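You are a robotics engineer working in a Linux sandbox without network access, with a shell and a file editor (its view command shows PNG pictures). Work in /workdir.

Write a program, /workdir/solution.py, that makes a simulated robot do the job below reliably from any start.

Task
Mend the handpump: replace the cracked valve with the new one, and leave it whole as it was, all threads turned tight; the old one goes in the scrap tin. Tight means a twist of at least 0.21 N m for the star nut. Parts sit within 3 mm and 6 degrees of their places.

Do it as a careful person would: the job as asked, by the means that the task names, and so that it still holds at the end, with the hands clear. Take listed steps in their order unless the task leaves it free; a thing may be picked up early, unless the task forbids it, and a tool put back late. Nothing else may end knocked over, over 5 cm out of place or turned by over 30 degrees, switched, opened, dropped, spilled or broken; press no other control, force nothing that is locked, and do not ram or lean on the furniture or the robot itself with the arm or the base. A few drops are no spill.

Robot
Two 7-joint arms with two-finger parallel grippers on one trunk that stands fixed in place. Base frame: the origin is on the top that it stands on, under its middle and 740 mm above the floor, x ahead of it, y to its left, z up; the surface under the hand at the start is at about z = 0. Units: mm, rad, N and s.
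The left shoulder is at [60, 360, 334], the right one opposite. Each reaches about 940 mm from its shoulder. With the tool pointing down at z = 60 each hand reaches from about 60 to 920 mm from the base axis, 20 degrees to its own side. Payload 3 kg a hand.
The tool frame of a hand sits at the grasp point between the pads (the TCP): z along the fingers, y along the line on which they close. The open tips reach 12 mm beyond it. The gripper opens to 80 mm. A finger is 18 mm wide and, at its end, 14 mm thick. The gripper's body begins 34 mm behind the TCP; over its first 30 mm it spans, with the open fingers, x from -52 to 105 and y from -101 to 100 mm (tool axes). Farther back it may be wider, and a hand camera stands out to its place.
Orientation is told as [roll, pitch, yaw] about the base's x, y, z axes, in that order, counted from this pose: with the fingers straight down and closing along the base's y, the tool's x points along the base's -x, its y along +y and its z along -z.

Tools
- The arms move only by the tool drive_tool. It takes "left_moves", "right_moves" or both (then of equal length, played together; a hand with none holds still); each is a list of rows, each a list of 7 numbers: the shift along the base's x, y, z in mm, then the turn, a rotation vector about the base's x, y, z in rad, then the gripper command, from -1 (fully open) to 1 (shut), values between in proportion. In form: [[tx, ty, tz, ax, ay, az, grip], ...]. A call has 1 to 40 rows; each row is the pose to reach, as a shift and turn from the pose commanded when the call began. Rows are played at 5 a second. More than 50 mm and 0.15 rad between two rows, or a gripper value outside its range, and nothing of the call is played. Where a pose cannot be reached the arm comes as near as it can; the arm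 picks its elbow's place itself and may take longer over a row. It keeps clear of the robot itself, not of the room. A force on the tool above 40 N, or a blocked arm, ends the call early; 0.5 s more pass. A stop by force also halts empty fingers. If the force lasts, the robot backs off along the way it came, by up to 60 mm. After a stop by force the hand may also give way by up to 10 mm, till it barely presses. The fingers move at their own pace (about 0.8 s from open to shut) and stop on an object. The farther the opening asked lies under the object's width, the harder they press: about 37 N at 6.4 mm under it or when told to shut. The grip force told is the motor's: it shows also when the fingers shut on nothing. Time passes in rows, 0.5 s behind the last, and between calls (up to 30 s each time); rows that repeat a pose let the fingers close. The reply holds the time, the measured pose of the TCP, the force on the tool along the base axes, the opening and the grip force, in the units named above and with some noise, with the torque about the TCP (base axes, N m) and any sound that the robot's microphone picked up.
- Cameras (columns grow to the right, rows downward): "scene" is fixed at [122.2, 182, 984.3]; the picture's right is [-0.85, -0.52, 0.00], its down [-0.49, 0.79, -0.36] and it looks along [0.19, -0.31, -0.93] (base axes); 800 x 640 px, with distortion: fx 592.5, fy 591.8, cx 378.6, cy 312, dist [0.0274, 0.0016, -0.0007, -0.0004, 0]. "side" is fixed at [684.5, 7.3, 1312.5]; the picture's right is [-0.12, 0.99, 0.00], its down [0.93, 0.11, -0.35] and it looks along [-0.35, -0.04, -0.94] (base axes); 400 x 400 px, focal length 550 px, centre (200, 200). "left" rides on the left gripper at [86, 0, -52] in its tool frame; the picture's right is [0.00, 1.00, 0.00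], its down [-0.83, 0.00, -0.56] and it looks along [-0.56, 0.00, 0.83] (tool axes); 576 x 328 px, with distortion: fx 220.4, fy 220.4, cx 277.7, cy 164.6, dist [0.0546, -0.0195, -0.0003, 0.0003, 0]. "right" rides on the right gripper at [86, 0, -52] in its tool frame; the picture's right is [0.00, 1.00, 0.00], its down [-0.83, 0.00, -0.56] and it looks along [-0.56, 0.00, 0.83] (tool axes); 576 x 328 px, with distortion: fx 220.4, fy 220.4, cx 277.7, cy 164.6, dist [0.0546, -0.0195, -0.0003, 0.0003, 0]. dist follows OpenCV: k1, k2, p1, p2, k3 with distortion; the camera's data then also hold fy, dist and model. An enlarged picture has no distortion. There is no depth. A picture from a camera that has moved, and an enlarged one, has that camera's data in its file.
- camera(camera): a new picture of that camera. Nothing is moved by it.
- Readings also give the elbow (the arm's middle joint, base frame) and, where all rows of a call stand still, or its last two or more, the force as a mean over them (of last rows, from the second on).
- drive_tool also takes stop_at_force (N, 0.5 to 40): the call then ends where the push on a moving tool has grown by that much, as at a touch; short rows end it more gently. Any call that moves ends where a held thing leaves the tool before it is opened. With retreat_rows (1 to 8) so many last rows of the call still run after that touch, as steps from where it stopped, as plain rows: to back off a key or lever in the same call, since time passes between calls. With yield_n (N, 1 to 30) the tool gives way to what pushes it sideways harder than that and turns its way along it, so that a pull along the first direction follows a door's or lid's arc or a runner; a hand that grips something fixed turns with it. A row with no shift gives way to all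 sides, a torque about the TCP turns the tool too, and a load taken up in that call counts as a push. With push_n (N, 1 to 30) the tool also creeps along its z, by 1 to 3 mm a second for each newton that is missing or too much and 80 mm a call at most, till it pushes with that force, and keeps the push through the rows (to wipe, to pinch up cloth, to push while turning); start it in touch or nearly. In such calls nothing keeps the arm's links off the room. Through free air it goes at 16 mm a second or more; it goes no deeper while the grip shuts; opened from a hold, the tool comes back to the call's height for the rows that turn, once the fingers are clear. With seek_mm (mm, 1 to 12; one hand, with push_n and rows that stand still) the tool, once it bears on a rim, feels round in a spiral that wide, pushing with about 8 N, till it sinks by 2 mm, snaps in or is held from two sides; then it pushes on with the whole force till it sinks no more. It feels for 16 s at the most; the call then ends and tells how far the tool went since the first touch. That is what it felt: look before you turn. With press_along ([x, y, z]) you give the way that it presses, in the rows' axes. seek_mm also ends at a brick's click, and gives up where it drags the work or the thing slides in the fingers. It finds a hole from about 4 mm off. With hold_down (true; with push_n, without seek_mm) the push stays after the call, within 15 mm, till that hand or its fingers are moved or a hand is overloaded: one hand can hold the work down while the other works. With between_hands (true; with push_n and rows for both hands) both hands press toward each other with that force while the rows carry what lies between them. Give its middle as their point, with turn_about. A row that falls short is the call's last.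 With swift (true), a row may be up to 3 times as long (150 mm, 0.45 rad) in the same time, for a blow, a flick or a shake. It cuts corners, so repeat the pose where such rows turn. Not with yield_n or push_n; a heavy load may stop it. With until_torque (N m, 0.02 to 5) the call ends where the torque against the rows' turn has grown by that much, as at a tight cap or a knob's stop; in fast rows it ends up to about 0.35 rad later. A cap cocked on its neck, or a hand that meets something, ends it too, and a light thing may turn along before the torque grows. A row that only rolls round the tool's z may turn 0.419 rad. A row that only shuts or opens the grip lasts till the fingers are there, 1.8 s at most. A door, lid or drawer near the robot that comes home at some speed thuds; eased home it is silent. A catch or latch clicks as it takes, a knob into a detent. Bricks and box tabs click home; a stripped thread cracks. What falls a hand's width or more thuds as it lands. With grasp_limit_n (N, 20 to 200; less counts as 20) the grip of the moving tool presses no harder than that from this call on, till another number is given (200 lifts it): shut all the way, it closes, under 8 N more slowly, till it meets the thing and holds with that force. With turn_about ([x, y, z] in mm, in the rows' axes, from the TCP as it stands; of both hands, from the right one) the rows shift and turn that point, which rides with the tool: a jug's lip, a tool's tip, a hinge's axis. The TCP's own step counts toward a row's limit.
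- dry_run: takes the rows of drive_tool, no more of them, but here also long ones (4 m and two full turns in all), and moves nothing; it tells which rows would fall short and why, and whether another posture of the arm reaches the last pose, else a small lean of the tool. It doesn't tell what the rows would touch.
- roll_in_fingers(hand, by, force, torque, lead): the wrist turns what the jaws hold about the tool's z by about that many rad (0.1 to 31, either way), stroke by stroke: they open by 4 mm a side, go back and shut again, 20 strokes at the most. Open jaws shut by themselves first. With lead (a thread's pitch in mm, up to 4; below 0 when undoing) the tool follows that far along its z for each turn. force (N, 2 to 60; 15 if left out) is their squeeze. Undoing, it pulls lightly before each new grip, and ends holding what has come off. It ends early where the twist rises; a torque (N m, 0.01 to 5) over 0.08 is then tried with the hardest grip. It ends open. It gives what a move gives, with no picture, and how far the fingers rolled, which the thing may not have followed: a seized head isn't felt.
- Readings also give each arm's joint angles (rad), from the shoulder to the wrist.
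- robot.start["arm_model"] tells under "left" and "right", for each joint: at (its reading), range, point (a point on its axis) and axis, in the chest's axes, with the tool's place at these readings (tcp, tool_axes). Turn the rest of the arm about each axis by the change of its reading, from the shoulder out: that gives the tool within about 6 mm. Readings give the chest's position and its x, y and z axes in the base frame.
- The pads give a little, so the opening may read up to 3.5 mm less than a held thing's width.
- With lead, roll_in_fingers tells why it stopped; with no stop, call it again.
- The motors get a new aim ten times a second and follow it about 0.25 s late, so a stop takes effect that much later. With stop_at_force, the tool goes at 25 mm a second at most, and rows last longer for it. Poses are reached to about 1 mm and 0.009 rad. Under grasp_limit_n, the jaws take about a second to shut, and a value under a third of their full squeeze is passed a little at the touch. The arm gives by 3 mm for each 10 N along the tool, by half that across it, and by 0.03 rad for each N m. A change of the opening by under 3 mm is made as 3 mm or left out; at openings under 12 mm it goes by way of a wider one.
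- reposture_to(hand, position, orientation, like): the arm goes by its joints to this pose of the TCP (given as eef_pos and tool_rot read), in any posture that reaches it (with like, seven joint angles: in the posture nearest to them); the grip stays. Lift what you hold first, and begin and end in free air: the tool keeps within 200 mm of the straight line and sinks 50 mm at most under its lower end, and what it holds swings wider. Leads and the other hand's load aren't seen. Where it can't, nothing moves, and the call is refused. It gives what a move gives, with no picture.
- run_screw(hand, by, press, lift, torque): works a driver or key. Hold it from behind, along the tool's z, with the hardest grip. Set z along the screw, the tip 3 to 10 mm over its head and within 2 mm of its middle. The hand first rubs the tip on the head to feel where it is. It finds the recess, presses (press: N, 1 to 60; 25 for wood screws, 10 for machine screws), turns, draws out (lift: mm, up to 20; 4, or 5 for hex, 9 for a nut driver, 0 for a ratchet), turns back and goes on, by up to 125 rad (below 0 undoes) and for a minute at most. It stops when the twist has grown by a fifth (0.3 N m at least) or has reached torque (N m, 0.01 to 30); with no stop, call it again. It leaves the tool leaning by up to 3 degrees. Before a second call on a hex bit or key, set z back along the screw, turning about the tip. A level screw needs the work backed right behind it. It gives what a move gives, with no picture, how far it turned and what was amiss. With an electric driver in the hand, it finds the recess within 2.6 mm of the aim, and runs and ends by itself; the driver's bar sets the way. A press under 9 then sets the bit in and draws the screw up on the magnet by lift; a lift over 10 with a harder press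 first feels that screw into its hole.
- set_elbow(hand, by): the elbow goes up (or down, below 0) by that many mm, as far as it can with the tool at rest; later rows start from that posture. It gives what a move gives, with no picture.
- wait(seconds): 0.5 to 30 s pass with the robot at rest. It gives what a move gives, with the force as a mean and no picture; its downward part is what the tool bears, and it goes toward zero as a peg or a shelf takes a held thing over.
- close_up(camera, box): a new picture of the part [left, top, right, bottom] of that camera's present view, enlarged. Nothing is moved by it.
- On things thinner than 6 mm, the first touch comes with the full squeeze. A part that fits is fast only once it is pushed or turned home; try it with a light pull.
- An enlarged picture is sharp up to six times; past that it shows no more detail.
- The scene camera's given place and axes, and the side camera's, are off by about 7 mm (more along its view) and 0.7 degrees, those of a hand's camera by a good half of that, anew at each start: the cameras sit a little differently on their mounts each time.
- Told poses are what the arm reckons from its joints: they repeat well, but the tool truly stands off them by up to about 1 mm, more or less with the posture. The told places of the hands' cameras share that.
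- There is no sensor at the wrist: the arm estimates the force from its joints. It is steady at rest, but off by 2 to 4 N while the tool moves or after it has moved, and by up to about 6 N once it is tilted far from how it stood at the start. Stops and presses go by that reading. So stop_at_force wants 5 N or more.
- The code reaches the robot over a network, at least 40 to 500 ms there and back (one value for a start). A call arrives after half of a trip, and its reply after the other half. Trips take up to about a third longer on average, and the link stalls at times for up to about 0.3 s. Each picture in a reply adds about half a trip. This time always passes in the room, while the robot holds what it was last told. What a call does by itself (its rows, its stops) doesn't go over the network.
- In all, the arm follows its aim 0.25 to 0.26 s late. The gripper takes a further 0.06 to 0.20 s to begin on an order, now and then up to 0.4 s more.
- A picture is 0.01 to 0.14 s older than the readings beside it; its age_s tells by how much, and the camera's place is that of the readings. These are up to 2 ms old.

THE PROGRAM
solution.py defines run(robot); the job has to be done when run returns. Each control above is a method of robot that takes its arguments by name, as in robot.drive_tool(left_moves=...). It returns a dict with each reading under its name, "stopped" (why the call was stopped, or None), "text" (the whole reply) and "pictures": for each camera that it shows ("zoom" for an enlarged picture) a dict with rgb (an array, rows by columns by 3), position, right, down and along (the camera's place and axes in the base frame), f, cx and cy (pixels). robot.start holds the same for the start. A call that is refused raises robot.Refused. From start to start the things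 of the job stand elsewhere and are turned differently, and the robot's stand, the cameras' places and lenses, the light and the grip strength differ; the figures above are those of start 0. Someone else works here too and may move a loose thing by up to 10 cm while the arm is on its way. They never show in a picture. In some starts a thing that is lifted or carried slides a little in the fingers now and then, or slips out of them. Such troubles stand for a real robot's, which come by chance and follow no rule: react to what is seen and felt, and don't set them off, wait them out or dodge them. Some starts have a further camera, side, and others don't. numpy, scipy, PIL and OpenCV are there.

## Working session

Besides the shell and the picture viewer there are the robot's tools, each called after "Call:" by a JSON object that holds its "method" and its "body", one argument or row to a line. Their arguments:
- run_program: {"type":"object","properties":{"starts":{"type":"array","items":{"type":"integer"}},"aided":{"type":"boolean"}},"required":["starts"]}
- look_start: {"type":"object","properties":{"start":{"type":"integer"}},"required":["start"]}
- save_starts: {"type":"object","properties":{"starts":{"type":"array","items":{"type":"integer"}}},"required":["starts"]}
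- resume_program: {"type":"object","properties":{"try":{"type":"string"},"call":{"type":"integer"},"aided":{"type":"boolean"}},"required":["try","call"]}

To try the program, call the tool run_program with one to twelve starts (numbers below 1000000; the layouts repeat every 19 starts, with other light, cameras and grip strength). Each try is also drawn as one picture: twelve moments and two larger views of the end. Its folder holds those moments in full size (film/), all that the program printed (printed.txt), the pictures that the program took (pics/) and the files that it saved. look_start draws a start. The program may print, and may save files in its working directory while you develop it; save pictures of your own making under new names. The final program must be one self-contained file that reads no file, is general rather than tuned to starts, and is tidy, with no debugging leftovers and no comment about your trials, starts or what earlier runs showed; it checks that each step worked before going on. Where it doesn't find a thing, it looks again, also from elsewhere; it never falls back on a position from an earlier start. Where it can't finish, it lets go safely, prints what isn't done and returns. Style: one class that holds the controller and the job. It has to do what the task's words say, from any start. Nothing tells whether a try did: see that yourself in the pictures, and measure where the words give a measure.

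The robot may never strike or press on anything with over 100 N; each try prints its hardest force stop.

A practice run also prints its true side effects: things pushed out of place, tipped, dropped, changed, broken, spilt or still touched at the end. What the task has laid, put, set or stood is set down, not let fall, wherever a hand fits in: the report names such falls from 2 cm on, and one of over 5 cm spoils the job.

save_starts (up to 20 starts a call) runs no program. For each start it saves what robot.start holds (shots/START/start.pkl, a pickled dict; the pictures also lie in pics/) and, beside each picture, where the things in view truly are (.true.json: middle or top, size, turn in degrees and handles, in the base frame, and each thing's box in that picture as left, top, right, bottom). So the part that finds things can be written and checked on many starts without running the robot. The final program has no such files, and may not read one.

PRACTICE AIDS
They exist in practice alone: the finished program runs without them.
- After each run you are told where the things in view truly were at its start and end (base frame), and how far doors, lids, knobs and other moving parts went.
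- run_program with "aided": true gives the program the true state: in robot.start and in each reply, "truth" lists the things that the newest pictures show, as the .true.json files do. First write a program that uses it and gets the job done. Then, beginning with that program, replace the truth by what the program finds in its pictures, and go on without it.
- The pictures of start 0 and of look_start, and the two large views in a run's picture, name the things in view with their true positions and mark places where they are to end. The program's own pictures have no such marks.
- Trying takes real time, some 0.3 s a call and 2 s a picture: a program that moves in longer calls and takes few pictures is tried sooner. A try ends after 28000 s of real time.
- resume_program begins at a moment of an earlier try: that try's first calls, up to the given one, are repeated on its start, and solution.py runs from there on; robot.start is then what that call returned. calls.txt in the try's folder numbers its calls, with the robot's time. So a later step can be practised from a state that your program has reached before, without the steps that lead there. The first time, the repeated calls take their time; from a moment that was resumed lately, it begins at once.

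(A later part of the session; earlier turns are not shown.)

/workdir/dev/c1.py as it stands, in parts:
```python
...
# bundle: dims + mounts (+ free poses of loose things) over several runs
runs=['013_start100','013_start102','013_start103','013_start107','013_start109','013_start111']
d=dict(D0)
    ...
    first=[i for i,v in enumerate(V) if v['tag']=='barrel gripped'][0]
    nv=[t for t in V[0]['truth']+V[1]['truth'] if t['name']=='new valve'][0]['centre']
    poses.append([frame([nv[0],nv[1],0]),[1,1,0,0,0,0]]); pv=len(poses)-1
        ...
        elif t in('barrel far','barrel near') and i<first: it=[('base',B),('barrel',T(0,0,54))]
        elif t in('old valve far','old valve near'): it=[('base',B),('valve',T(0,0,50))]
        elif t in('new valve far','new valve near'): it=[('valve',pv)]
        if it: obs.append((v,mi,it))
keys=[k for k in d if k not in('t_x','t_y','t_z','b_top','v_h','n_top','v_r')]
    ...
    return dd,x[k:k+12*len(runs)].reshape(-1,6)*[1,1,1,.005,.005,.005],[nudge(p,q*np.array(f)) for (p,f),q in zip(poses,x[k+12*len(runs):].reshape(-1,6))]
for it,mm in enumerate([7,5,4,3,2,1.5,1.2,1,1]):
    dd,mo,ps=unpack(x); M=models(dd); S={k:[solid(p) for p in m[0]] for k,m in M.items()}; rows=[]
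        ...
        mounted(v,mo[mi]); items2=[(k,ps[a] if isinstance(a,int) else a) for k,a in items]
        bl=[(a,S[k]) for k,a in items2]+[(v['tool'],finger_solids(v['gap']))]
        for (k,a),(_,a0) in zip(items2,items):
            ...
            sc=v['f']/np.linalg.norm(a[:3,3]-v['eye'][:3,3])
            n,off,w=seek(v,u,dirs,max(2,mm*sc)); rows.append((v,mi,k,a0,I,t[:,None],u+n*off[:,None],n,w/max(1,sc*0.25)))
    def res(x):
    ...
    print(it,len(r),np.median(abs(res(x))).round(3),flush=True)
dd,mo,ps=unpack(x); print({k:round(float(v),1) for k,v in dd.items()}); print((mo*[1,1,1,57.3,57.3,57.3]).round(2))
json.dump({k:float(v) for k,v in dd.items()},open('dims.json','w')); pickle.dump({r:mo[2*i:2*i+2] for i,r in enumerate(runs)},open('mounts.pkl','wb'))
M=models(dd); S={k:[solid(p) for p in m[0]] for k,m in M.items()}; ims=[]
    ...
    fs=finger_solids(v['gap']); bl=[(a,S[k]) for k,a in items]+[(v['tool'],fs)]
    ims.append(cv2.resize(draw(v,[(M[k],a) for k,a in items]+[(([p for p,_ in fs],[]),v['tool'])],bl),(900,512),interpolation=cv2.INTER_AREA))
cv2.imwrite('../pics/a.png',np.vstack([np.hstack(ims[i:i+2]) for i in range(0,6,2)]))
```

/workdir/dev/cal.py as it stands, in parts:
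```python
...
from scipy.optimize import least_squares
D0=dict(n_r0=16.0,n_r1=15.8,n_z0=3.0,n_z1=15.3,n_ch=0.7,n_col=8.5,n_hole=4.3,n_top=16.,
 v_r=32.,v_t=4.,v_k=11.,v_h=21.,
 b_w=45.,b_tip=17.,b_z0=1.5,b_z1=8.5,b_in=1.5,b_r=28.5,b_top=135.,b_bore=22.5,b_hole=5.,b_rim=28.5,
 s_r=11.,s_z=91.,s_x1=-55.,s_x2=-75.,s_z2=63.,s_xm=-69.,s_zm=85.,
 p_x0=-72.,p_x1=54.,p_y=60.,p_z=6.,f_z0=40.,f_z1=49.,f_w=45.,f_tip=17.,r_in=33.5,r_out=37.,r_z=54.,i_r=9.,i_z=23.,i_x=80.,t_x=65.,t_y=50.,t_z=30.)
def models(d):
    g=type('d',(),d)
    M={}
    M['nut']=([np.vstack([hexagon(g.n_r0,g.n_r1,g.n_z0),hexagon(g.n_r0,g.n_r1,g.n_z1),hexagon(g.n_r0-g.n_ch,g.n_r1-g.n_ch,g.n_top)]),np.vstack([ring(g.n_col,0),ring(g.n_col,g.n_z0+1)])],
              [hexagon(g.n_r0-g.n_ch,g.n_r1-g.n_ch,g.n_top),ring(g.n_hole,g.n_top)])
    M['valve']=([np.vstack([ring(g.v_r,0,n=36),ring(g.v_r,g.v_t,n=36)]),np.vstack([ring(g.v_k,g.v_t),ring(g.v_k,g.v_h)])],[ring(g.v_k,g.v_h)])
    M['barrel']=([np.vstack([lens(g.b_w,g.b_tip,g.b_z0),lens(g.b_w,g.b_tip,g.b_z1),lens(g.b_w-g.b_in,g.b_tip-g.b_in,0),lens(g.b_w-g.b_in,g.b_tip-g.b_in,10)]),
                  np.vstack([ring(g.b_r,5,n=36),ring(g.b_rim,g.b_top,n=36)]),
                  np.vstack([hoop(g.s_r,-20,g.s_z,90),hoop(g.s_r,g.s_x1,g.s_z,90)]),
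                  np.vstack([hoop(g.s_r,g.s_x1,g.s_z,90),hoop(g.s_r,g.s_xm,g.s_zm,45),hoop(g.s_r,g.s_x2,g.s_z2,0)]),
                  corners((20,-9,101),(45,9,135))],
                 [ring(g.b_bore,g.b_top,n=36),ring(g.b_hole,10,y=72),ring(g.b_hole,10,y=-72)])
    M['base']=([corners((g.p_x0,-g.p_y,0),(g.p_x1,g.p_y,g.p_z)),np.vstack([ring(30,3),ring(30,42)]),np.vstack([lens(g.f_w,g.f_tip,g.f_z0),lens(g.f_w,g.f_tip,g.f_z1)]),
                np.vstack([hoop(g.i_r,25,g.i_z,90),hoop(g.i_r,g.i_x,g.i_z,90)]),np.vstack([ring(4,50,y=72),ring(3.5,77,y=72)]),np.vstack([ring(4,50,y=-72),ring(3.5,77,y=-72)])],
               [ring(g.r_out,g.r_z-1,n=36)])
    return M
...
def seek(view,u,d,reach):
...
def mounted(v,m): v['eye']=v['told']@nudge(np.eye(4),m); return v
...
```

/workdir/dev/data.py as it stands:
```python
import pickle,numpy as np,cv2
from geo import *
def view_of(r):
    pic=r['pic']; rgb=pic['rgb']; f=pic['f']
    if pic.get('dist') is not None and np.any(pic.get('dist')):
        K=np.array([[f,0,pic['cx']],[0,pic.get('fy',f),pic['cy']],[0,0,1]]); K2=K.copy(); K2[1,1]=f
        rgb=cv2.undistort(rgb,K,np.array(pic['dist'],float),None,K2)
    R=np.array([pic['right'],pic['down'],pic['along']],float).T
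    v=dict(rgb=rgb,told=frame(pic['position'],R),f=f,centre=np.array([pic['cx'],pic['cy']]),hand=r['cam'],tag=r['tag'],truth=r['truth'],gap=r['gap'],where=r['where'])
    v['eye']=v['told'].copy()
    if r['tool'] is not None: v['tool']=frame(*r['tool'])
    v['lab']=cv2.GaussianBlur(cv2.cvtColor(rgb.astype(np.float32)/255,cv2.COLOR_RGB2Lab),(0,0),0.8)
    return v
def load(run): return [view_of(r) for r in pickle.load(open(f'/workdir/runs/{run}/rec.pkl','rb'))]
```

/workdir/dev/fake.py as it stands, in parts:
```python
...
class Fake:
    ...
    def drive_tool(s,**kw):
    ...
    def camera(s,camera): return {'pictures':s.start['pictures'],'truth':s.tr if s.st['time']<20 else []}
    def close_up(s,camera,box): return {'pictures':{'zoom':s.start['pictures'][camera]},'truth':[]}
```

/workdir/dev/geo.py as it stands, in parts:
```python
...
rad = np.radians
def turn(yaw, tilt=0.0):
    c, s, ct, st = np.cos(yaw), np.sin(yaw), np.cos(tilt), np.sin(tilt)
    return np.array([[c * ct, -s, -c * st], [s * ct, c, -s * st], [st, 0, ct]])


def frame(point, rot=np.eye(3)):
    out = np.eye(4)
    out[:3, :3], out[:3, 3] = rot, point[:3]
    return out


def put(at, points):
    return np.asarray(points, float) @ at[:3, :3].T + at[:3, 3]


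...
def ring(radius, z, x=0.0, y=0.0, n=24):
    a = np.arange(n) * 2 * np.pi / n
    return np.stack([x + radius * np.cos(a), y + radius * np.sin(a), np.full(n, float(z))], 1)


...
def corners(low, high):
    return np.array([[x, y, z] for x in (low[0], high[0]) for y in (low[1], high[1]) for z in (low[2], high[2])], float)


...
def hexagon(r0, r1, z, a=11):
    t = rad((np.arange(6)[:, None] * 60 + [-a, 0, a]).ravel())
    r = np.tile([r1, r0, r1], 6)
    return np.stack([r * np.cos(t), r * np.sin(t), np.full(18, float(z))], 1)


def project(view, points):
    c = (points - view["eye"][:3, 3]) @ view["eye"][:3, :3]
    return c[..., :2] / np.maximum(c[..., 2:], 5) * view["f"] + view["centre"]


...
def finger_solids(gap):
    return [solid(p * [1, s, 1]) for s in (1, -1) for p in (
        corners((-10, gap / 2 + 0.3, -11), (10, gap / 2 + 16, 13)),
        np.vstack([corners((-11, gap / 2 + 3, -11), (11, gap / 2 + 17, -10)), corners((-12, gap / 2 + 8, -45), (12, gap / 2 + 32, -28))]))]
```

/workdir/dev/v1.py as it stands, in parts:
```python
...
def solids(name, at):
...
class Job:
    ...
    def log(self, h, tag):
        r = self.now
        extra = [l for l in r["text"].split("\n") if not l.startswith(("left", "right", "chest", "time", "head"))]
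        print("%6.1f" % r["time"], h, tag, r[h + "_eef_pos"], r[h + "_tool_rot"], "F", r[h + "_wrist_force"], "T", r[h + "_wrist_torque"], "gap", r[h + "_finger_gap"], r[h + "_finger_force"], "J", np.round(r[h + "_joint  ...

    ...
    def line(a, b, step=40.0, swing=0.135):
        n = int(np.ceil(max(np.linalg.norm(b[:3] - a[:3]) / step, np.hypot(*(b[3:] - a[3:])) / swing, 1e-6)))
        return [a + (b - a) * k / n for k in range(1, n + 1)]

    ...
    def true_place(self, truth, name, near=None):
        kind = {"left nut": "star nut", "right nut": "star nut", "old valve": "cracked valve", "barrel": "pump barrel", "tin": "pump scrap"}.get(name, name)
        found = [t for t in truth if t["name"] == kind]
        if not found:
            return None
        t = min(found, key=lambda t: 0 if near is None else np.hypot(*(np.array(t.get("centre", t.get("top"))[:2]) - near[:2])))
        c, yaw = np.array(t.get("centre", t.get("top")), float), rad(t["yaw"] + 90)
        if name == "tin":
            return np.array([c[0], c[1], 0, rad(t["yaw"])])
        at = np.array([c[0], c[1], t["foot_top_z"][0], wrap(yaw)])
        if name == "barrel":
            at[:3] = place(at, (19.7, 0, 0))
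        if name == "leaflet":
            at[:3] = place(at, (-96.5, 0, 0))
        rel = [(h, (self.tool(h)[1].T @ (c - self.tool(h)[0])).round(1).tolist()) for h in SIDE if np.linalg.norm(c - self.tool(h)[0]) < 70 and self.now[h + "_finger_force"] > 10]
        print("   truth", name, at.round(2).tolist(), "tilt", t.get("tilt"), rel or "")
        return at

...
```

View /workdir/pics/a.png

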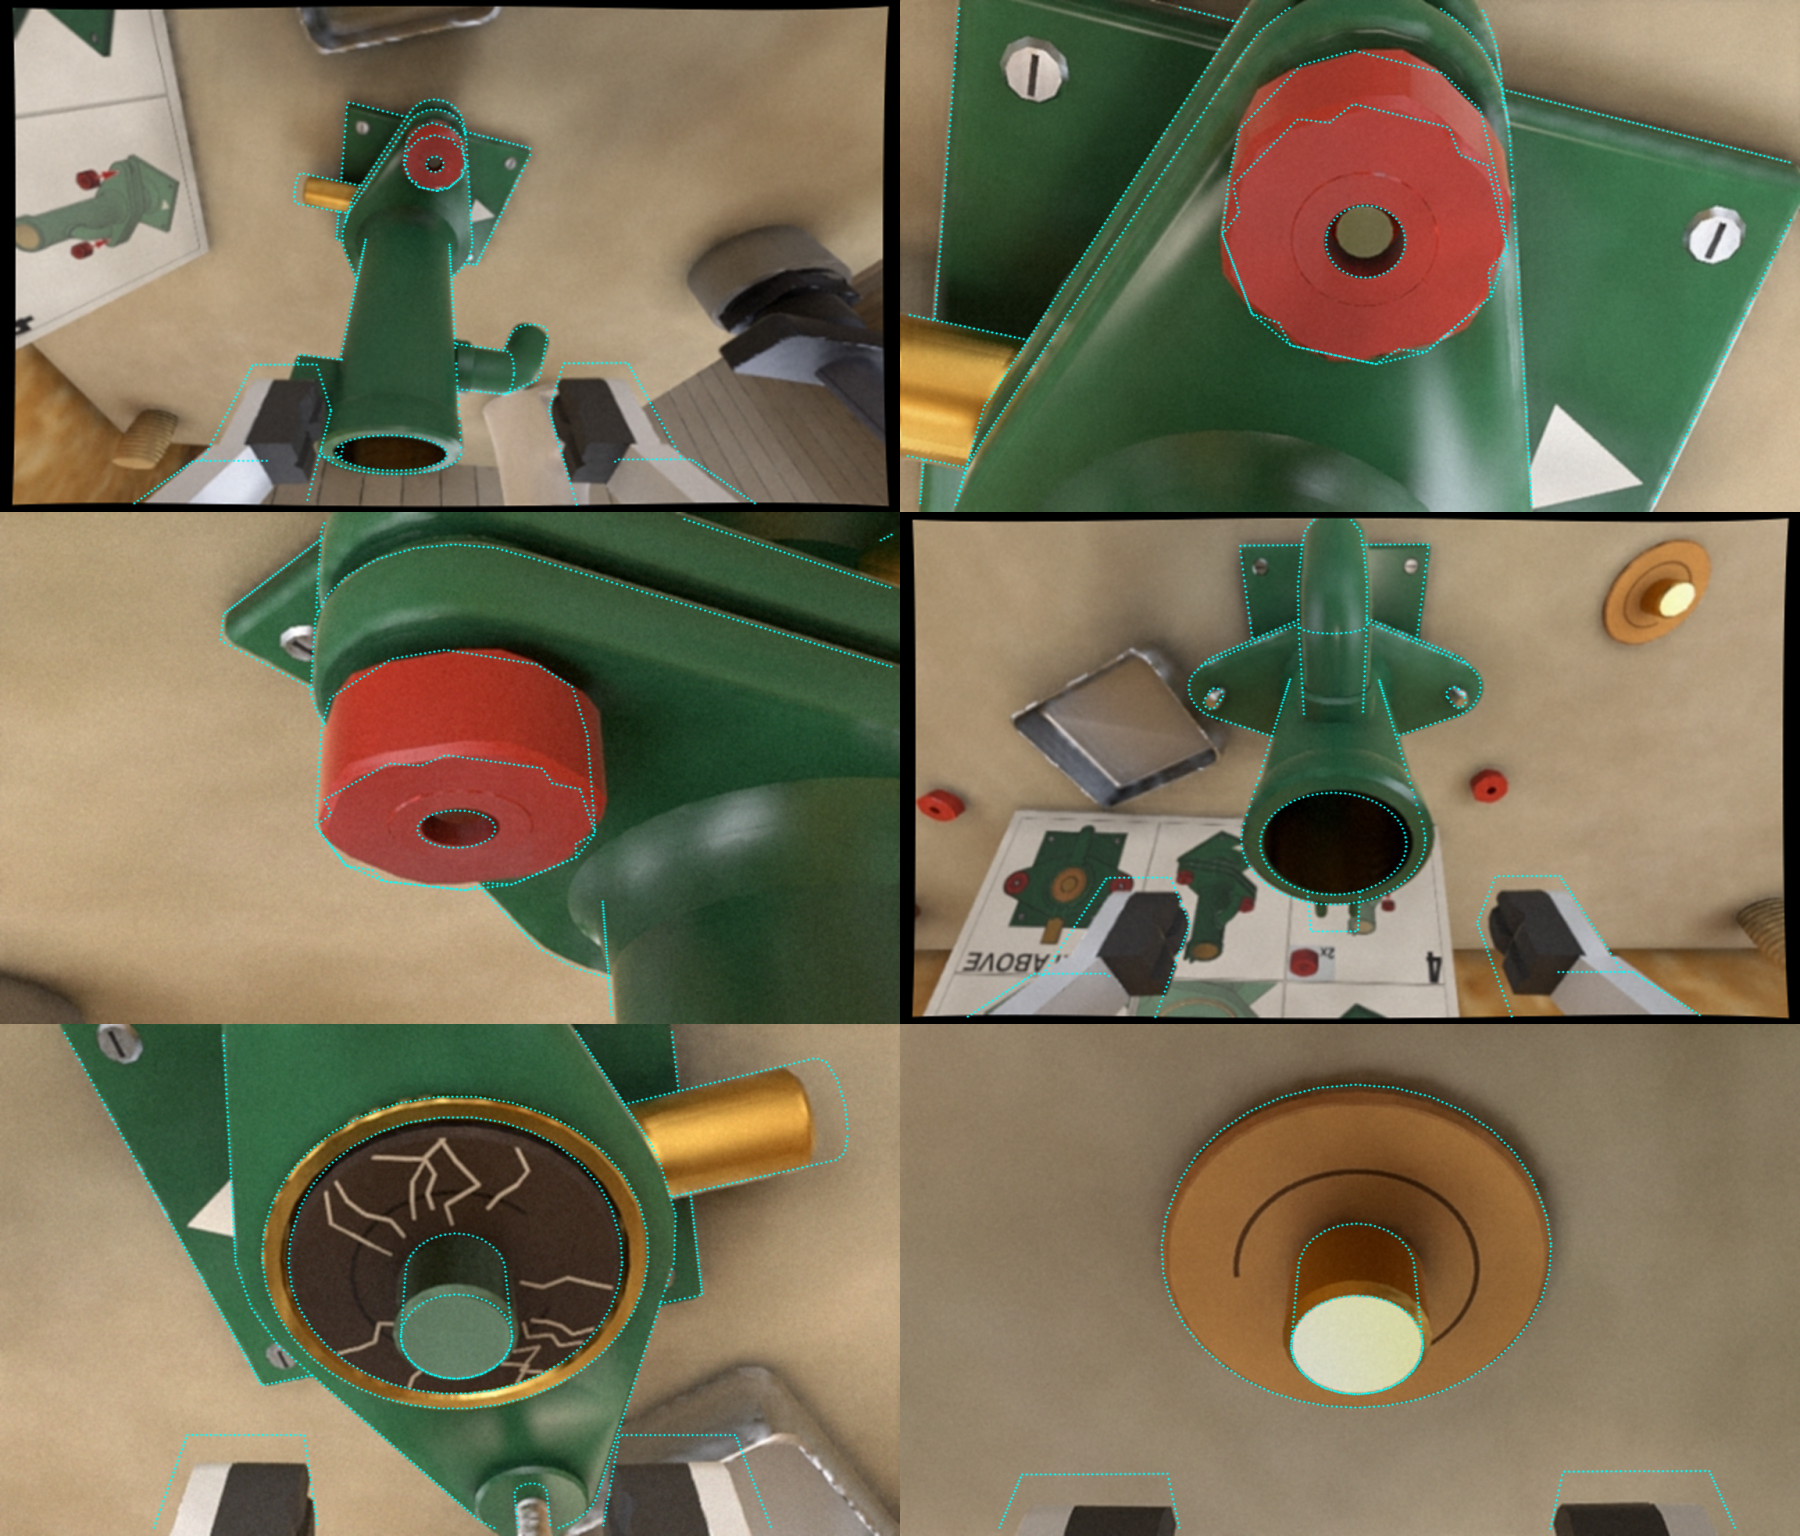

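```bash
cd /workdir/dev && cat > c2.py <<'E'
from cal import *
mo=pickle.load(open('mounts.pkl','rb')); V=load('013_start100'); m=mo['013_start100']
def rect(v,fn,xs,ys,s):
    X,Y=np.meshgrid(np.arange(*xs,1/s),np.arange(*ys,1/s)); uv=project(v,fn(X.ravel(),Y.ravel())).reshape(*X.shape,2).astype(np.float32)
    im=cv2.remap(v['rgb'][...,::-1].copy(),uv[...,0],uv[...,1],cv2.INTER_CUBIC); im=(255*(im/255.)**0.7).astype(np.uint8)
    for x in range(int(xs[0]//5*5),xs[1],5): cv2.line(im,(int((x-xs[0])*s),0),(int((x-xs[0])*s),im.shape[0] if x%10==0 else 8),(0,255,255),1); cv2.putText(im,str(x),(int((x-xs[0])*s)+2,20),0,.35,(255,0,0),1)
    for y in range(int(ys[0]//5*5),ys[1],5): cv2.line(im,(0,int((y-ys[0])*s)),(im.shape[1] if y%10==0 else 8,int((y-ys[0])*s)),(0,255,255),1); cv2.putText(im,str(y),(10,int((y-ys[0])*s)-2),0,.35,(255,0,0),1)
    return im
v=mounted(V[7],m[0]); g=v['gap']; print(g)
a=rect(v,lambda y,z:put(v['tool'],np.stack([9+0*y,y+g/2,z],1)),(-10,40),(-30,20),11)
v=mounted(V[36],m[0]); g=v['gap']; print(g)
b=rect(v,lambda y,z:put(v['tool'],np.stack([9+0*y,y+g/2,z],1)),(-10,40),(-30,20),11)
v=mounted(V[5],m[0])
c=rect(v,lambda x,y:np.stack([328+x,-72+y,80+0*x],1),(-25,25),(-25,25),11)
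cv2.imwrite('../pics/a.png',np.hstack([a,b,c]))
E
python3 c2.py
```

```text
29.4
21.1
```

View /workdir/pics/a.png

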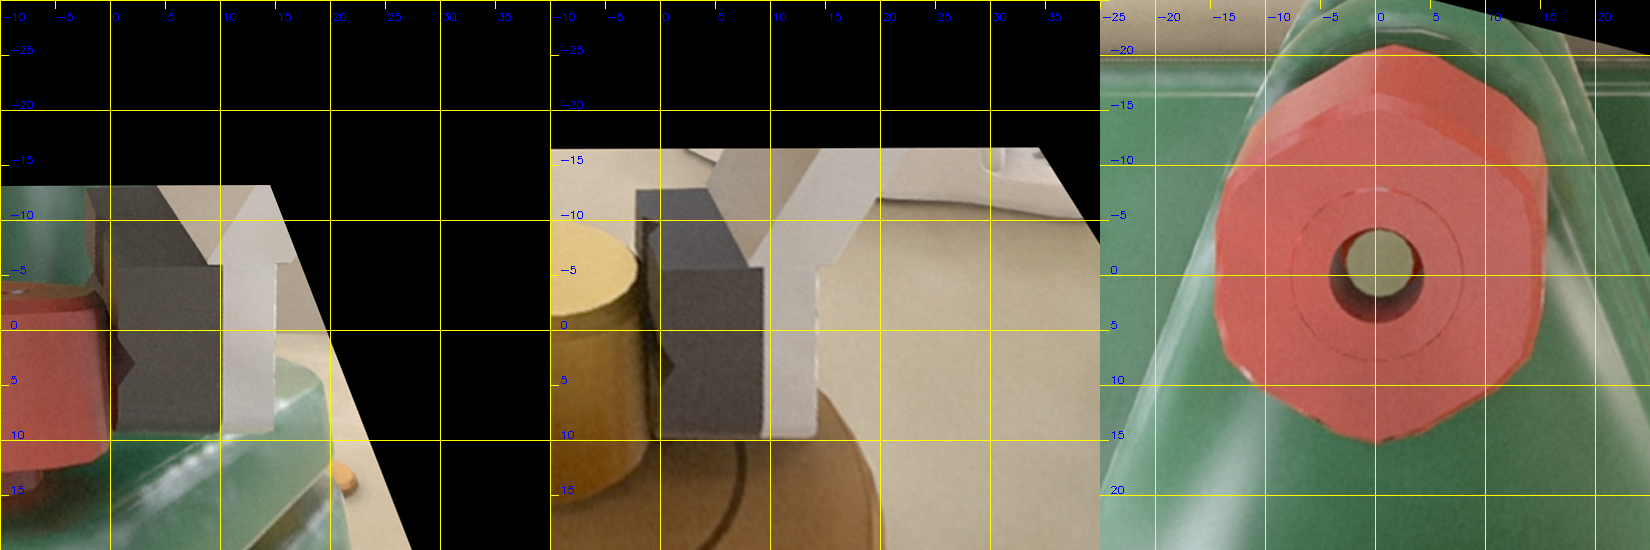

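```bash
cd /workdir/dev && python3 - <<'E'
s=open('cal.py').read()
s=s.replace("""    M['nut']=([np.vstack([hexagon(g.n_r0,g.n_r1,g.n_z0),hexagon(g.n_r0,g.n_r1,g.n_z1),hexagon(g.n_r0-g.n_ch,g.n_r1-g.n_ch,g.n_top)]),np.vstack([ring(g.n_col,0),ring(g.n_col,g.n_z0+1)])],
              [hexagon(g.n_r0-g.n_ch,g.n_r1-g.n_ch,g.n_top),ring(g.n_hole,g.n_top)])""",
"""    M['nut']=([np.vstack([ring(g.n_r0,g.n_z0),ring(g.n_r0,g.n_z1),ring(g.n_r0-g.n_ch,g.n_top)]),np.vstack([ring(g.n_col,0),ring(g.n_col,g.n_z0+1)])],
              [ring(g.n_r0-g.n_ch,g.n_top),ring(g.n_hole,g.n_top)])
    for gap in (80,60,46,42):
        M['f%d'%gap]=([corners((-9,gap/2+g.g_y0,g.g_z0),(9,gap/2+g.g_y2,g.g_z1))*[1,s,1] for s in(1,-1)],
            [np.array([[9,gap/2+y,z] for y,z in((g.g_y0,g.g_z0),(g.g_y1,g.g_z0),(g.g_y1,g.g_z1),(g.g_y0,g.g_z1))])*[1,s,1] for s in(1,-1)])""")
s=s.replace("np.vstack([ring(g.v_k,g.v_t),ring(g.v_k,g.v_h)])],[ring(g.v_k,g.v_h)])","np.vstack([ring(g.v_k,g.v_t),ring(g.v_k,g.v_h-1.2),ring(g.v_k2,g.v_h)])],[ring(g.v_k2,g.v_h)])")
s=s.replace("D0=dict(n_r0=16.0,n_r1=15.8,","D0=dict(g_y0=0.,g_y1=10.,g_y2=14.7,g_z0=-6.,g_z1=9.5,v_k2=9.7,n_r0=15.1,")
s=s.replace("i_r=9.,i_z=23.,i_x=80.","i_r=10.8,i_z=24.,i_x=74.").replace("v_t=4.","v_t=3.")
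s=s.replace("p_x0=-72.,p_x1=54.,p_y=60.","p_x0=-74.5,p_x1=54.5,p_y=59.").replace("f_w=45.","f_w=43.2").replace("b_w=45.","b_w=43.3").replace("s_z2=63.","s_z2=66.")
open('cal.py','w').write(s)
s=open('c1.py').read()
s=s.replace("        if it: obs","        if it and t not in('nut far zoom','nut near zoom') and min(abs(v['gap']-g) for g in(80,60,46,42))<0.5: it=it+[('f%d'%(2*round(v['gap']/2)),v['tool'])]\n        if it: obs")
s=s.replace("bl=[(a,S[k]) for k,a in items2]+[(v['tool'],finger_solids(v['gap']))]","bl=[(a,S[k]) for k,a in items2]+[(v['tool'],finger_solids(v['gap'])[1::2])]")
s=s.replace("'v_r')]","'v_r','r_in')]").replace("runs=['013_start100','013_start102','013_start103','013_start107','013_start109','013_start111']","runs=['013_start100','013_start102','013_start103','013_start107','013_start109','013_start111','013_start104','012_start5']")
s=s.replace("[7,5,4,3,2,1.5,1.2,1,1]","[7,6,5,4,3,2,1.5,1.2,1,1]")
s=s.replace("for k,a in items]+[(([p for p,_ in fs],[]),v['tool'])],bl)","for k,a in items],bl[:-1]+[(v['tool'],fs[1::2])])")
s=s.replace("print((mo*[1,1,1,57.3,57.3,57.3]).round(2))","np.set_printoptions(suppress=True,linewidth=150); print((mo*[1,1,1,57.3,57.3,57.3]).round(2).reshape(-1,12))")
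s=s.replace("            n,off,w=seek(v,u,dirs,max(2,mm*sc));","            if it<2 and k[0]!='f': continue\n            n,off,w=seek(v,u,dirs,max(2,mm*sc));")
open('c1.py','w').write(s)
s=open('geo.py').read()
s=s.replace("corners((-10, gap / 2 + 0.3, -11), (10, gap / 2 + 16, 13))","corners((-9.5, gap / 2, -6.5), (9.5, gap / 2 + 15.5, 10.5))")
s=s.replace("np.vstack([corners((-11, gap / 2 + 3, -11), (11, gap / 2 + 17, -10)), corners((-12, gap / 2 + 8, -45), (12, gap / 2 + 32, -28))])","np.vstack([corners((-10, gap / 2 + 7, -7), (10, gap / 2 + 17, -6.5)), corners((-12, gap / 2 + 8, -45), (12, gap / 2 + 32, -26))])")
open('geo.py','w').write(s)
E
rm dims.json; time python3 c1.py
```

```text
0 5151 1.443
1 5055 1.0
2 27872 0.96
3 27944 0.72
4 28017 0.666
5 27952 0.607
6 27886 0.57
7 27937 0.536
8 27907 0.519
9 27872 0.516
{'g_y0': -0.3, 'g_y1': 9.3, 'g_y2': 14.2, 'g_z0': -5.6, 'g_z1': 9.4, 'v_k2': 9.7, 'n_r0': 15.5, 'n_z0': 3.8, 'n_z1': 14.7, 'n_ch': 0.8, 'n_col': 8.5, 'n_hole': 4.3, 'n_top': 16.0, 'v_r': 32.0, 'v_t': 3.2, 'v_k': 9.9, 'v_h': 21.0, 'b_w': 43.4, 'b_tip': 17.3, 'b_z0': 1.6, 'b_z1': 6.9, 'b_in': 0.6, 'b_r': 28.0, 'b_top': 135.0, 'b_bore': 22.5, 'b_hole': 3.9, 'b_rim': 28.3, 's_r': 10.8, 's_z': 92.1, 's_x1': -57.1, 's_x2': -75.3, 's_z2': 66.9, 's_xm': -66.8, 's_zm': 86.7, 'p_x0': -74.5, 'p_x1': 54.5, 'p_y': 58.8, 'p_z': 6.6, 'f_z0': 40.6, 'f_z1': 49.2, 'f_w': 43.2, 'f_tip': 17.0, 'r_in': 33.5, 'r_out': 37.1, 'r_z': 53.6, 'i_r': 10.8, 'i_z': 24.0, 'i_x': 74.0, 't_x': 65.0, 't_y': 50.0, 't_z': 30.0}
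[[ -0.42  -0.51  11.97  -0.19  -0.12   0.35  -2.17  -1.2  -11.14   0.4    0.33  -0.11]
 [  1.36  -4.6   -4.33   0.2    0.33   0.19   1.49   1.5   -3.04   0.44   0.02   0.21]
 [ -3.42   0.66   2.07  -0.12   0.2   -0.09  -0.93  -1.33  -3.99   0.05   0.04  -0.26]
 [  0.56  -0.43  -1.19  -0.1    0.27   0.03  -1.37  -0.97  -6.4   -0.05  -0.01   0.26]
 [  0.05   0.07   2.72  -0.08   0.27   0.5   -0.13   3.98  -9.71   0.13   0.17  -0.1 ]
 [ -2.16   3.62   0.63   0.1    0.07  -0.02   2.66  -1.54  -3.41   0.21  -0.16  -0.23]
 [ -1.06  -0.73   3.55   0.04   0.2   -0.2   -2.32  -2.14   3.96  -0.12   0.22   0.07]
 [  4.43  -0.14  -0.05  -0.26   0.22  -0.02  -0.6    3.36   5.04   0.52   0.02  -0.21]]
real	0m55.899s
user	1m1.089s
sys	0m1.745s
```

```bash
cd /workdir/dev && cat > c3.py <<'E'
from cal import *
mo=pickle.load(open('mounts.pkl','rb')); d=json.load(open('dims.json')); M=models(d)
def feat(rgb):
    l=np.log(cv2.GaussianBlur(rgb,(0,0),1.0).astype(np.float32)+4); return np.dstack([l[...,0]-l[...,1],l[...,2]-l[...,1],l[...,1]])
def mask(v,pts,at,er=1):
    m=np.zeros(v['rgb'].shape[:2],np.uint8)
    for p in pts: cv2.fillConvexPoly(m,cv2.convexHull(project(v,put(at,p)).astype(np.int32)),1)
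    return cv2.erode(m,np.ones((3,3)),iterations=er)>0 if er>0 else cv2.dilate(m,np.ones((3,3)),iterations=-er)>0
out={}
def add(k,F,m,n=1500):
    f=F[m]
    if len(f): out.setdefault(k,[]).append(f[np.random.randint(len(f),size=min(n,len(f)))])
for run,m in mo.items():
    V=load(run); ref={}
    for v in V:
        h=v['hand']
        if h not in('left','right'): continue
        mounted(v,m[int(h=='left')]); F=feat(v['rgb']); t=v['tag']; W=v['where']
        if t=='survey':
            ref[h]=np.median(F[20:170,180:400].reshape(-1,3),0); print(run[-3:],h,ref[h].round(2),end=' | ')
        F=F-ref[h]; fg=mask(v,[p for p,_ in finger_solids(v['gap'])],v['tool'],-3)
        if t=='survey':
            tr={x['name']:x for x in v['truth']}
            if 'new valve' in tr and h=='left' and tr['new valve']['centre'][1]>0: add('valve far',F,mask(v,M['valve'][0][:1],frame([*tr['new valve']['centre'][:2],0]))&~fg)
            if h=='right': x=tr['pump scrap']; add('tin',F,mask(v,[corners((-65,-50,0),(65,50,30))],frame([*x['top'][:2],0],turn(rad(x['yaw']))))&~fg)
            add('table',F,np.pad(np.ones((60,120),bool),((15,328-75),(240,576-360))))
        if t.endswith('nut far') and W.get(t[:-4],[0,0,9])[2]==0 or t.endswith('nut near') and t[0] in 'lr': add('nut',F,mask(v,M['nut'][0],frame(W[t.rsplit(' ',1)[0]][:3]),2)&~fg)
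        if t in('new valve far','new valve near'):
            a=frame(W['new valve'][:3]); k=mask(v,M['valve'][0][1:],a); add('valve',F,mask(v,M['valve'][0][:1],a)&~k&~fg); add('knob',F,k&~fg,500)
            add('near table',F,mask(v,[ring(60,0)],a)&~mask(v,M['valve'][0],a,-3)&~fg)
        if t=='old valve placed' :
            x=[x for x in v['truth'] if x['name']=='cracked valve'][0]; a=frame([*x['centre'][:2],4]); k=mask(v,M['valve'][0][1:],a); add('old',F,mask(v,M['valve'][0][:1],a,3)&~k&~fg); add('old knob',F,k&~fg,500)
        if t=='barrel parked': add('barrel',F,mask(v,M['barrel'][0][:4],frame(W['barrel'][:3]),2)&~fg&~mask(v,[ring(24,135)],frame(W['barrel'][:3])))
        if t=='right nut parked' : a=frame(W['right nut'][:3]); add('nut shadow',F,mask(v,[ring(24,0)],a)&~mask(v,M['nut'][0],a,-5)&~fg)
print()
im=np.full((640,1280,3),255,np.uint8); cols=[(0,140,255),(200,100,0),(120,120,120),(0,0,220),(0,100,200),(0,220,220),(0,0,0),(30,40,110),(160,200,0),(0,160,0),(200,0,200)]
for (k,f),c in zip(out.items(),cols):
    f=np.vstack(f); print(k,c,np.percentile(f,[3,25,50,75,97],axis=0).T.round(2).tolist())
    for u,v,l in f[np.random.randint(len(f),size=2500)]:
        cv2.circle(im,(int(250+u*200),int(200-v*200)),1,c); cv2.circle(im,(int(890+u*200),int(150-l*150)),1,c)
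for i,((k,f),c) in enumerate(zip(out.items(),cols)): cv2.putText(im,k,(5,400+20*i),0,0.6,c,2)
cv2.imwrite('../pics/a.png',im)
E
python3 c3.py
```

```text
100 left [ 0.14 -0.23  5.14] | 100 right [ 0.13 -0.22  4.92] | 102 left [ 0.2  -0.32  5.04] | 102 right [ 0.1 -0.3  5. ] | 103 left [ 0.15 -0.3   4.93] | 103 right [ 0.17 -0.36  5.05] | 107 left [ 0.15 -0.27  5.15] | 107 right [ 0.1  -0.23  5.23] | 109 left [ 0.16 -0.34  5.25] | 109 right [ 0.16 -0.32  5.08] | 111 left [ 0.1  -0.19  4.98] | 111 right [ 0.12 -0.23  4.88] | 104 left [ 0.15 -0.22  4.95] | 104 right [ 0.16 -0.23  5.06] | rt5 left [ 0.07 -0.17  4.96] | rt5 right [ 0.1  -0.21  5.15] | 
valve far (0, 140, 255) [[0.14, 0.2, 0.22, 0.24, 0.31], [-0.72, -0.41, -0.36, -0.3, -0.21], [-0.51, -0.25, -0.17, -0.11, 0.11]]
table (200, 100, 0) [[-0.04, -0.0, 0.0, 0.01, 0.03], [-0.03, -0.01, -0.0, 0.0, 0.1], [-0.32, -0.11, -0.05, -0.01, 0.05]]
tin (120, 120, 120) [[-0.14, -0.12, -0.1, -0.07, 0.01], [-0.01, 0.16, 0.21, 0.24, 0.29], [-1.0, -0.4, 0.09, 0.25, 0.42]]
nut shadow (0, 0, 220) [[-0.01, 0.03, 0.07, 0.12, 0.2], [-0.22, -0.08, -0.03, -0.0, 0.04], [-1.23, -0.77, -0.56, -0.31, -0.01]]
barrel (0, 100, 200) [[-0.83, -0.61, -0.53, -0.45, -0.25], [-0.33, -0.21, -0.15, -0.11, 0.03], [-1.06, -0.81, -0.66, -0.5, -0.29]]
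old (0, 220, 220) [[-0.12, 0.11, 0.15, 0.18, 0.25], [-0.24, -0.09, -0.04, -0.0, 0.07], [-2.03, -1.66, -1.49, -1.34, -0.63]]
old knob (0, 0, 0) [[-0.35, -0.33, -0.31, -0.27, -0.12], [-0.32, -0.08, -0.02, 0.01, 0.05], [-1.97, -1.27, -0.72, -0.52, -0.2]]
valve (30, 40, 110) [[-0.16, 0.23, 0.25, 0.28, 0.36], [-0.62, -0.42, -0.37, -0.34, -0.08], [-1.1, -0.73, -0.51, -0.32, -0.11]]
knob (160, 200, 0) [[-0.16, 0.09, 0.22, 0.41, 0.6], [-1.79, -1.01, -0.66, -0.44, 0.06], [-1.46, -0.88, -0.43, 0.06, 0.49]]
near table (0, 160, 0) [[-0.6, -0.02, -0.01, 0.01, 0.06], [-0.15, -0.02, 0.01, 0.03, 0.05], [-0.91, -0.39, -0.21, -0.08, 0.06]]
nut (200, 0, 200) [[0.42, 0.7, 0.86, 0.97, 1.33], [-0.25, -0.07, 0.02, 0.14, 0.23], [-2.24, -1.37, -1.09, -0.8, -0.32]]
```

View /workdir/pics/a.png

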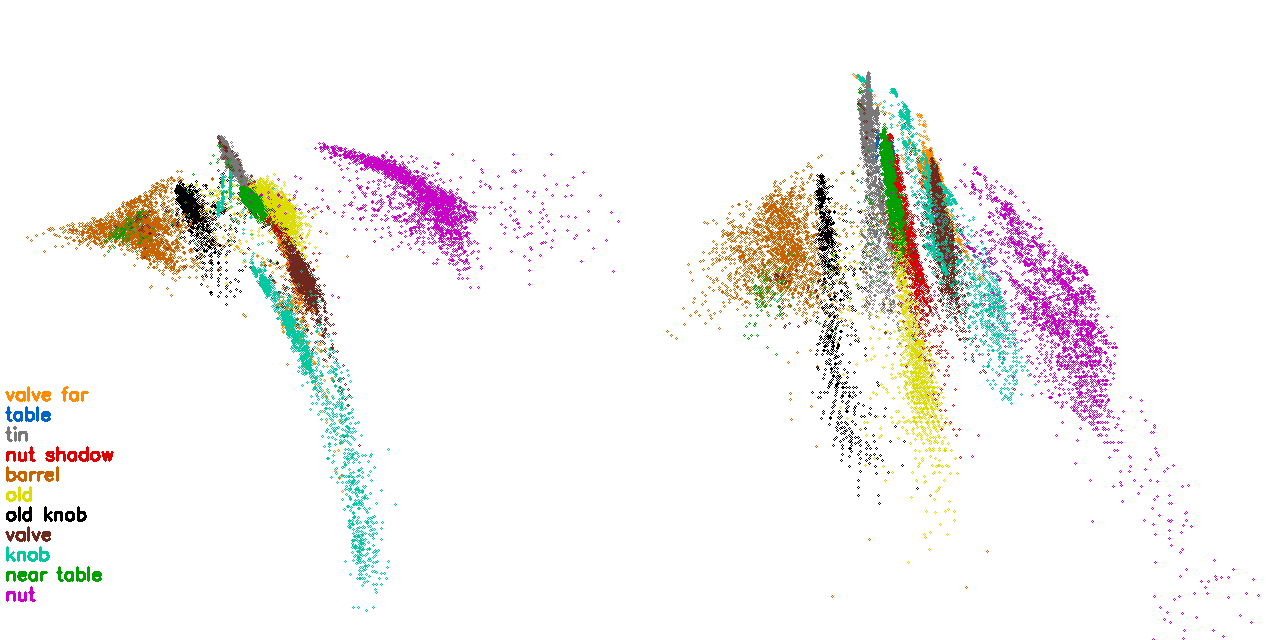

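Create /workdir/dev/core.py:
```python
"""Mends the handpump: nuts and barrel off, valves swapped, barrel and nuts back on.

Each thing is a set of convex solids. The hand cameras find it by its colours and then by its
edges, and the same solids keep the hands clear of it. A thing's place is a 4 x 4 frame with its
origin in the middle of its foot. A hand's pose is [x, y, z, yaw, tilt]: the jaws always close
along a level line, and a positive tilt leans the wrist toward the hand's camera.
"""
import itertools

import cv2
import numpy as np
from scipy.spatial import ConvexHull
from scipy.spatial.transform import Rotation

rad = np.radians
SIDE = {"right": -1, "left": 1}
DOWN = np.diag([-1.0, 1.0, -1.0])
UP = np.array([0.0, 0.0, 1.0, 0.0, 0.0])
PAD = np.array([0.0, 0.0, 5.5])     # the point of the pads that is put on a part's axis
FAR = 60.0                          # distances are not measured beyond this
GREEN, RED, ORANGE, BROWN, GREY = range(1, 6)

STUD_Y = 72.0                       # the pump's measures, in the frame of its base
SEAT_Z, BARREL_Z, NUT_Z = 50.0, 54.0, 64.0
THREAD, PITCH = 7.7, 1.25           # a nut's travel from tight to free, and per turn
TIN_FLOOR = 4.0
NUT_TILT = rad(25)                  # keeps the hand off the barrel
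STROKE = rad(45)
STROKES = int(THREAD / PITCH * 2 * np.pi / STROKE)
TIGHT = 0.34                        # N m: the asked 0.21 plus the reading's error


# ---------------------------------------------------------------- geometry

def turn(yaw, tilt=0.0):
    c, s, ct, st = np.cos(yaw), np.sin(yaw), np.cos(tilt), np.sin(tilt)
    return np.array([[c * ct, -s, -c * st], [s * ct, c, -s * st], [st, 0, ct]])


def frame(point, rot=np.eye(3)):
    at = np.eye(4)
    at[:3, :3], at[:3, 3] = rot, point[:3]
    return at


def put(at, points):
    return np.asarray(points, float) @ at[:3, :3].T + at[:3, 3]


def nudge(at, step, pivot):
    """The frame shifted by step[:3] and turned about the pivot by step[3:]."""
    rot = cv2.Rodrigues(np.array(step[3:], float))[0]
    return frame(pivot + step[:3] + rot @ (at[:3, 3] - pivot), rot @ at[:3, :3])


def wrap(angle):
    return (angle + np.pi) % (2 * np.pi) - np.pi


def heading(at):
    return np.arctan2(at[1, 0], at[0, 0])


def slant(at):
    return np.arccos(np.clip(at[2, 2], -1, 1))


def tool_frame(pose):
    return frame(pose, turn(pose[3], pose[4]) @ DOWN)


def pad_pose(point, yaw, tilt):
    return np.array([*(point - turn(yaw, tilt) @ DOWN @ PAD), yaw, tilt])


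def trace(poses, step, swing):
    """Poses along the straight legs between the given ones, without the first."""
    path = []
    for a, b in zip(poses, poses[1:]):
        n = int(max(np.linalg.norm(b[:3] - a[:3]) / step, np.hypot(*(b[3:] - a[3:])) / swing)) + 1
        path += [a + (b - a) * k / n for k in range(1, n + 1)]
    return path


# ---------------------------------------------------------------- shapes

def ring(radius, z, x=0.0, y=0.0, n=24):
    a = np.arange(n) * 2 * np.pi / n
    return np.stack([x + radius * np.cos(a), y + radius * np.sin(a), np.full(n, float(z))], 1)


def hoop(radius, x, z, lean):
    return ring(radius, 0, n=12) @ turn(0, -rad(lean)).T + [x, 0, z]


def lens(wide, tip, z):
    return np.vstack([ring(wide, z), ring(tip, z, y=STUD_Y), ring(tip, z, y=-STUD_Y)])


def box(low, high):
    return np.array(list(itertools.product(*zip(low, high))), float)


def solid(colour, *points):
    points = np.vstack(points)
    hull = ConvexHull(points)
    return {"colour": colour, "points": points[hull.vertices], "low": points.min(0), "high": points.max(0),
            "planes": np.unique(hull.equations.round(4), axis=0)}


def depth_outside(piece, points):
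    return (points @ piece["planes"][:, :3].T + piece["planes"][:, 3]).max(1)


def shape(solids, marks=(), grips=()):
    """marks: closed curves that show as edges; grips: (height on the axis, width)."""
    points = np.vstack([piece["points"] for piece in solids])
    return {"solids": solids, "marks": list(marks), "grips": grips, "points": points,
            "middle": (points.min(0) + points.max(0)) / 2, "size": np.ptp(points, axis=0).max() / 2}


def skin(model, step):
    """Points on the surface, about a step apart."""
    found = []
    for piece in model["solids"]:
        grid = np.array(list(itertools.product(*[np.linspace(a, b, int((b - a) / step) + 2)
                                                 for a, b in zip(piece["low"], piece["high"])])))
        found += [piece["points"], grid[np.abs(depth_outside(piece, grid) + step / 2) < step / 2 + 0.1]]
    found = np.vstack(found)
    return found[np.unique((found / 5).round(), axis=0, return_index=True)[1]]


def joined(members):
    return shape([solid(p["colour"], p["points"] + shift) for model, shift in members for p in model["solids"]],
                 [mark + shift for model, shift in members for mark in model["marks"]])


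def valve(disc, knob):
    return shape([solid(disc, ring(32, 0, n=36), ring(32, 3.2, n=36)),
                  solid(knob, ring(9.9, 3.2), ring(10.5, 19.5), ring(9.7, 21))],
                 [ring(9.7, 21)], [(14.5, 22), (1.6, 64)])


def fingers(gap):
    half = gap / 2
    pad = np.array([[9, half + y, z] for y, z in ((-0.3, -5.6), (9.3, -5.6), (9.3, 9.4), (-0.3, 9.4))])
    tip = box((-9, half - 0.3, -5.6), (9, half + 14.2, 9.4))
    stem = np.vstack([box((-10, half + 7, -7), (10, half + 17, -6.5)), box((-12, half + 8, -45), (12, half + 32, -26))])
    return shape([solid(0, p * [1, s, 1]) for p in (tip, stem) for s in (1, -1)], [pad, pad * [1, -1, 1]])


NUT = shape([solid(RED, ring(15.4, 3.8), ring(15.4, 14.7), ring(14.6, 16)), solid(RED, ring(8.5, 0), ring(8.5, 4.5))],
            [ring(14.6, 16), ring(4.3, 16), ring(4.3, 0)], [(12, 31)])
BARREL = shape([solid(GREEN, lens(42.8, 16.7, 0), lens(43.4, 17.3, 1.6), lens(43.4, 17.3, 7), lens(42, 16, 10)),
                solid(GREEN, ring(28, 5, n=36), ring(28.3, 135, n=36)),
                solid(GREEN, hoop(10.8, -20, 92, 90), hoop(10.8, -57, 92, 90)),
                solid(GREEN, hoop(10.8, -57, 92, 90), hoop(10.8, -67, 86.7, 45), hoop(10.8, -75.3, 66, 0)),
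                solid(GREEN, box((20, -9, 101), (45, 9, 135)))],
               [ring(22.5, 135, n=36), ring(4.2, 10, y=STUD_Y), ring(4.2, 10, y=-STUD_Y)],
               [(106, 57), (122, 57), (38, 57)])
BASE = shape([solid(GREEN, box((-74.5, -58.8, 0), (54.5, 58.8, 6.6))), solid(GREEN, ring(30, 3), ring(30, 42)),
              solid(GREEN, lens(43.2, 17, 40.6), lens(43.2, 17, 49.2)),
              solid(ORANGE, hoop(10.8, 25, 24, 90), hoop(10.8, 74, 24, 90)),
              *[solid(0, ring(4, 49, y=y, n=8), ring(3.5, 77, y=y, n=8)) for y in (STUD_Y, -STUD_Y)]],
             [ring(37.1, 52.6, n=36)])
SHAPES = {
    "left nut": NUT, "right nut": NUT, "barrel": BARREL, "base": BASE,
    "old valve": valve(BROWN, GREEN), "new valve": valve(ORANGE, ORANGE),
    "pump": joined([(BASE, [0, 0, 0]), (BARREL, [0, 0, BARREL_Z]), *[(NUT, [0, y, NUT_Z]) for y in (STUD_Y, -STUD_Y)]]),
    "tin": shape([solid(GREY, box(low, high)) for low, high in (
        ((-65, -50, 0), (65, 50, 2)), ((-65, -50, 0), (-62, 50, 30)), ((62, -50, 0), (65, 50, 30)),
        ((-65, -50, 0), (65, -47, 30)), ((-65, 47, 0), (65, 50, 30)))]),
    "leaflet": shape([solid(GREY, box((0, -210, 0), (3, 210, 297)) @ turn(0, -rad(27)).T + [0, 0, 1.4]),
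                      solid(0, box((10, -160, 0), (193, 160, 1)), box((105, -160, 200), (110, 160, 201)))]),
    "robot": shape([solid(0, ring(52, 0), ring(52, 1000)), solid(0, box((-65, -30, 80), (85, 30, 135))),
                    *[solid(0, box((-94, y - 95, 0), (132, y + 95, 60))) for y in (-360, 360)],
                    *[solid(0, ring(72, 0, 60, y), ring(72, 420, 60, y)) for y in (-360, 360)]])}
LOOSE = ("barrel", "old valve", "new valve", "left nut", "right nut")
SKINS = {name: skin(SHAPES[name], 11) for name in LOOSE}
PALM = skin(shape([solid(0, box((-21, -102, -60), (21, 102, -34)), box((-32, -102, -100), (32, 102, -70))),
                   solid(0, box((-52, -18, -82), (-28, 18, -46))),
                   solid(0, box((72, -14, -86), (92, 14, -51)), box((92, -14, -86), (107, 14, -66))),
                   solid(0, box((-48, -128, -155), (15, -45, -108))),
                   solid(0, ring(46, -106), ring(46, -230))]), 17)
FINGER = np.vstack([box((-9, 0, z), (9, 14, z + 6)) for z in (-6, 6)] + [box((-10, 9, -34), (10, 28, -20)), [[0, 0, 12]]])


def finger_points(gap):
    one = FINGER + [0, gap / 2, 0]
    return np.vstack([one, one * [1, -1, 1]])


def distance(points, things):
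    """The least distance from the points to the (shape, frame) pairs."""
    least = FAR
    for model, at in things:
        local = (points - at[:3, 3]) @ at[:3, :3]
        low, high = local.min(0) - least, local.max(0) + least
        for piece in model["solids"]:
            if (piece["low"] < high).all() and (piece["high"] > low).all():
                margin = max(least, 0)
                near = local[((local > piece["low"] - margin) & (local < piece["high"] + margin)).all(1)]
                least = min(least, depth_outside(piece, near).min(initial=FAR))
    return least


def middle(model, at):
    return put(at, model["middle"])


def lowest(model, at):
    return (model["points"] @ at[2, :3]).min() + at[2, 3]


def holding_pose(model, held, point, yaw, tilt=None):
    """The hand's pose that stands the held part on the point: upright, unless a tilt is given."""
    if tilt is None:
        tilt = np.arctan2(-held[0, 2], -held[2, 2])
    at = tool_frame([0, 0, 0, yaw, tilt]) @ held
    return np.array([*(point - np.array([at[0, 3], at[1, 3], lowest(model, at)])), yaw, tilt])


# ---------------------------------------------------------------- pictures

def project(view, points):
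    seen = (points - view["eye"][:3, 3]) @ view["eye"][:3, :3]
    return seen[..., :2] / np.maximum(seen[..., 2:], 8) * view["f"] + view["centre"]


def scale_at(view, point):
    """Pixels per mm."""
    return view["f"] / max(30, (point - view["eye"][:3, 3]) @ view["eye"][:3, 2])


def sample(image, pixels, outside=0):
    pixels = pixels.astype(np.float32)
    return cv2.remap(image, pixels[..., 0], pixels[..., 1], cv2.INTER_LINEAR, borderValue=(outside,) * 3)


def fill(image, pixels, value):
    cv2.fillConvexPoly(image, cv2.convexHull((pixels * 8).astype(np.int32)), value, shift=3)


def colour_evidence(tone):
    """For each colour from -1 (surely not) to 1; tone is log R/G, log B/G, log G less the table's."""
    u, v, light = tone.transpose(2, 0, 1)
    red = (u + 0.6 * v - 0.3) / 0.08
    return np.clip([0 * u, (-0.2 - u) / 0.06, red, np.minimum((u - v - 0.38) / 0.1, -red),
                    np.min([(-0.95 - light) / 0.2, u / 0.05, -red, (v + 0.3) / 0.1], 0),
                    np.minimum((v - u - 0.11) / 0.05, (u + 0.25) / 0.06)], -1, 1)


def weigh(view, model, others, shrink):
    """A smaller copy of the view with the evidence for a shape; what other things explain is left out."""
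    size = (round(view["tone"].shape[1] / shrink), round(view["tone"].shape[0] / shrink))
    small = dict(view, f=view["f"] / shrink, centre=(view["centre"] + 0.5) / shrink - 0.5)
    evidence = colour_evidence(cv2.resize(view["tone"], size, interpolation=cv2.INTER_AREA))
    for other, at in others + [(view["fingers"], view["tool"])]:
        for piece in other["solids"]:
            cover = np.zeros(size[::-1], np.uint8)
            points = put(at, piece["points"])
            if ((points - view["eye"][:3, 3]) @ view["eye"][:3, 2]).max() > 8:
                fill(cover, project(small, points), 1)
            cover = cv2.dilate(cover, np.ones((3, 3))) > 0
            evidence[:, cover] = np.maximum(evidence[:, cover], 0 if other is view["fingers"] else -0.25)
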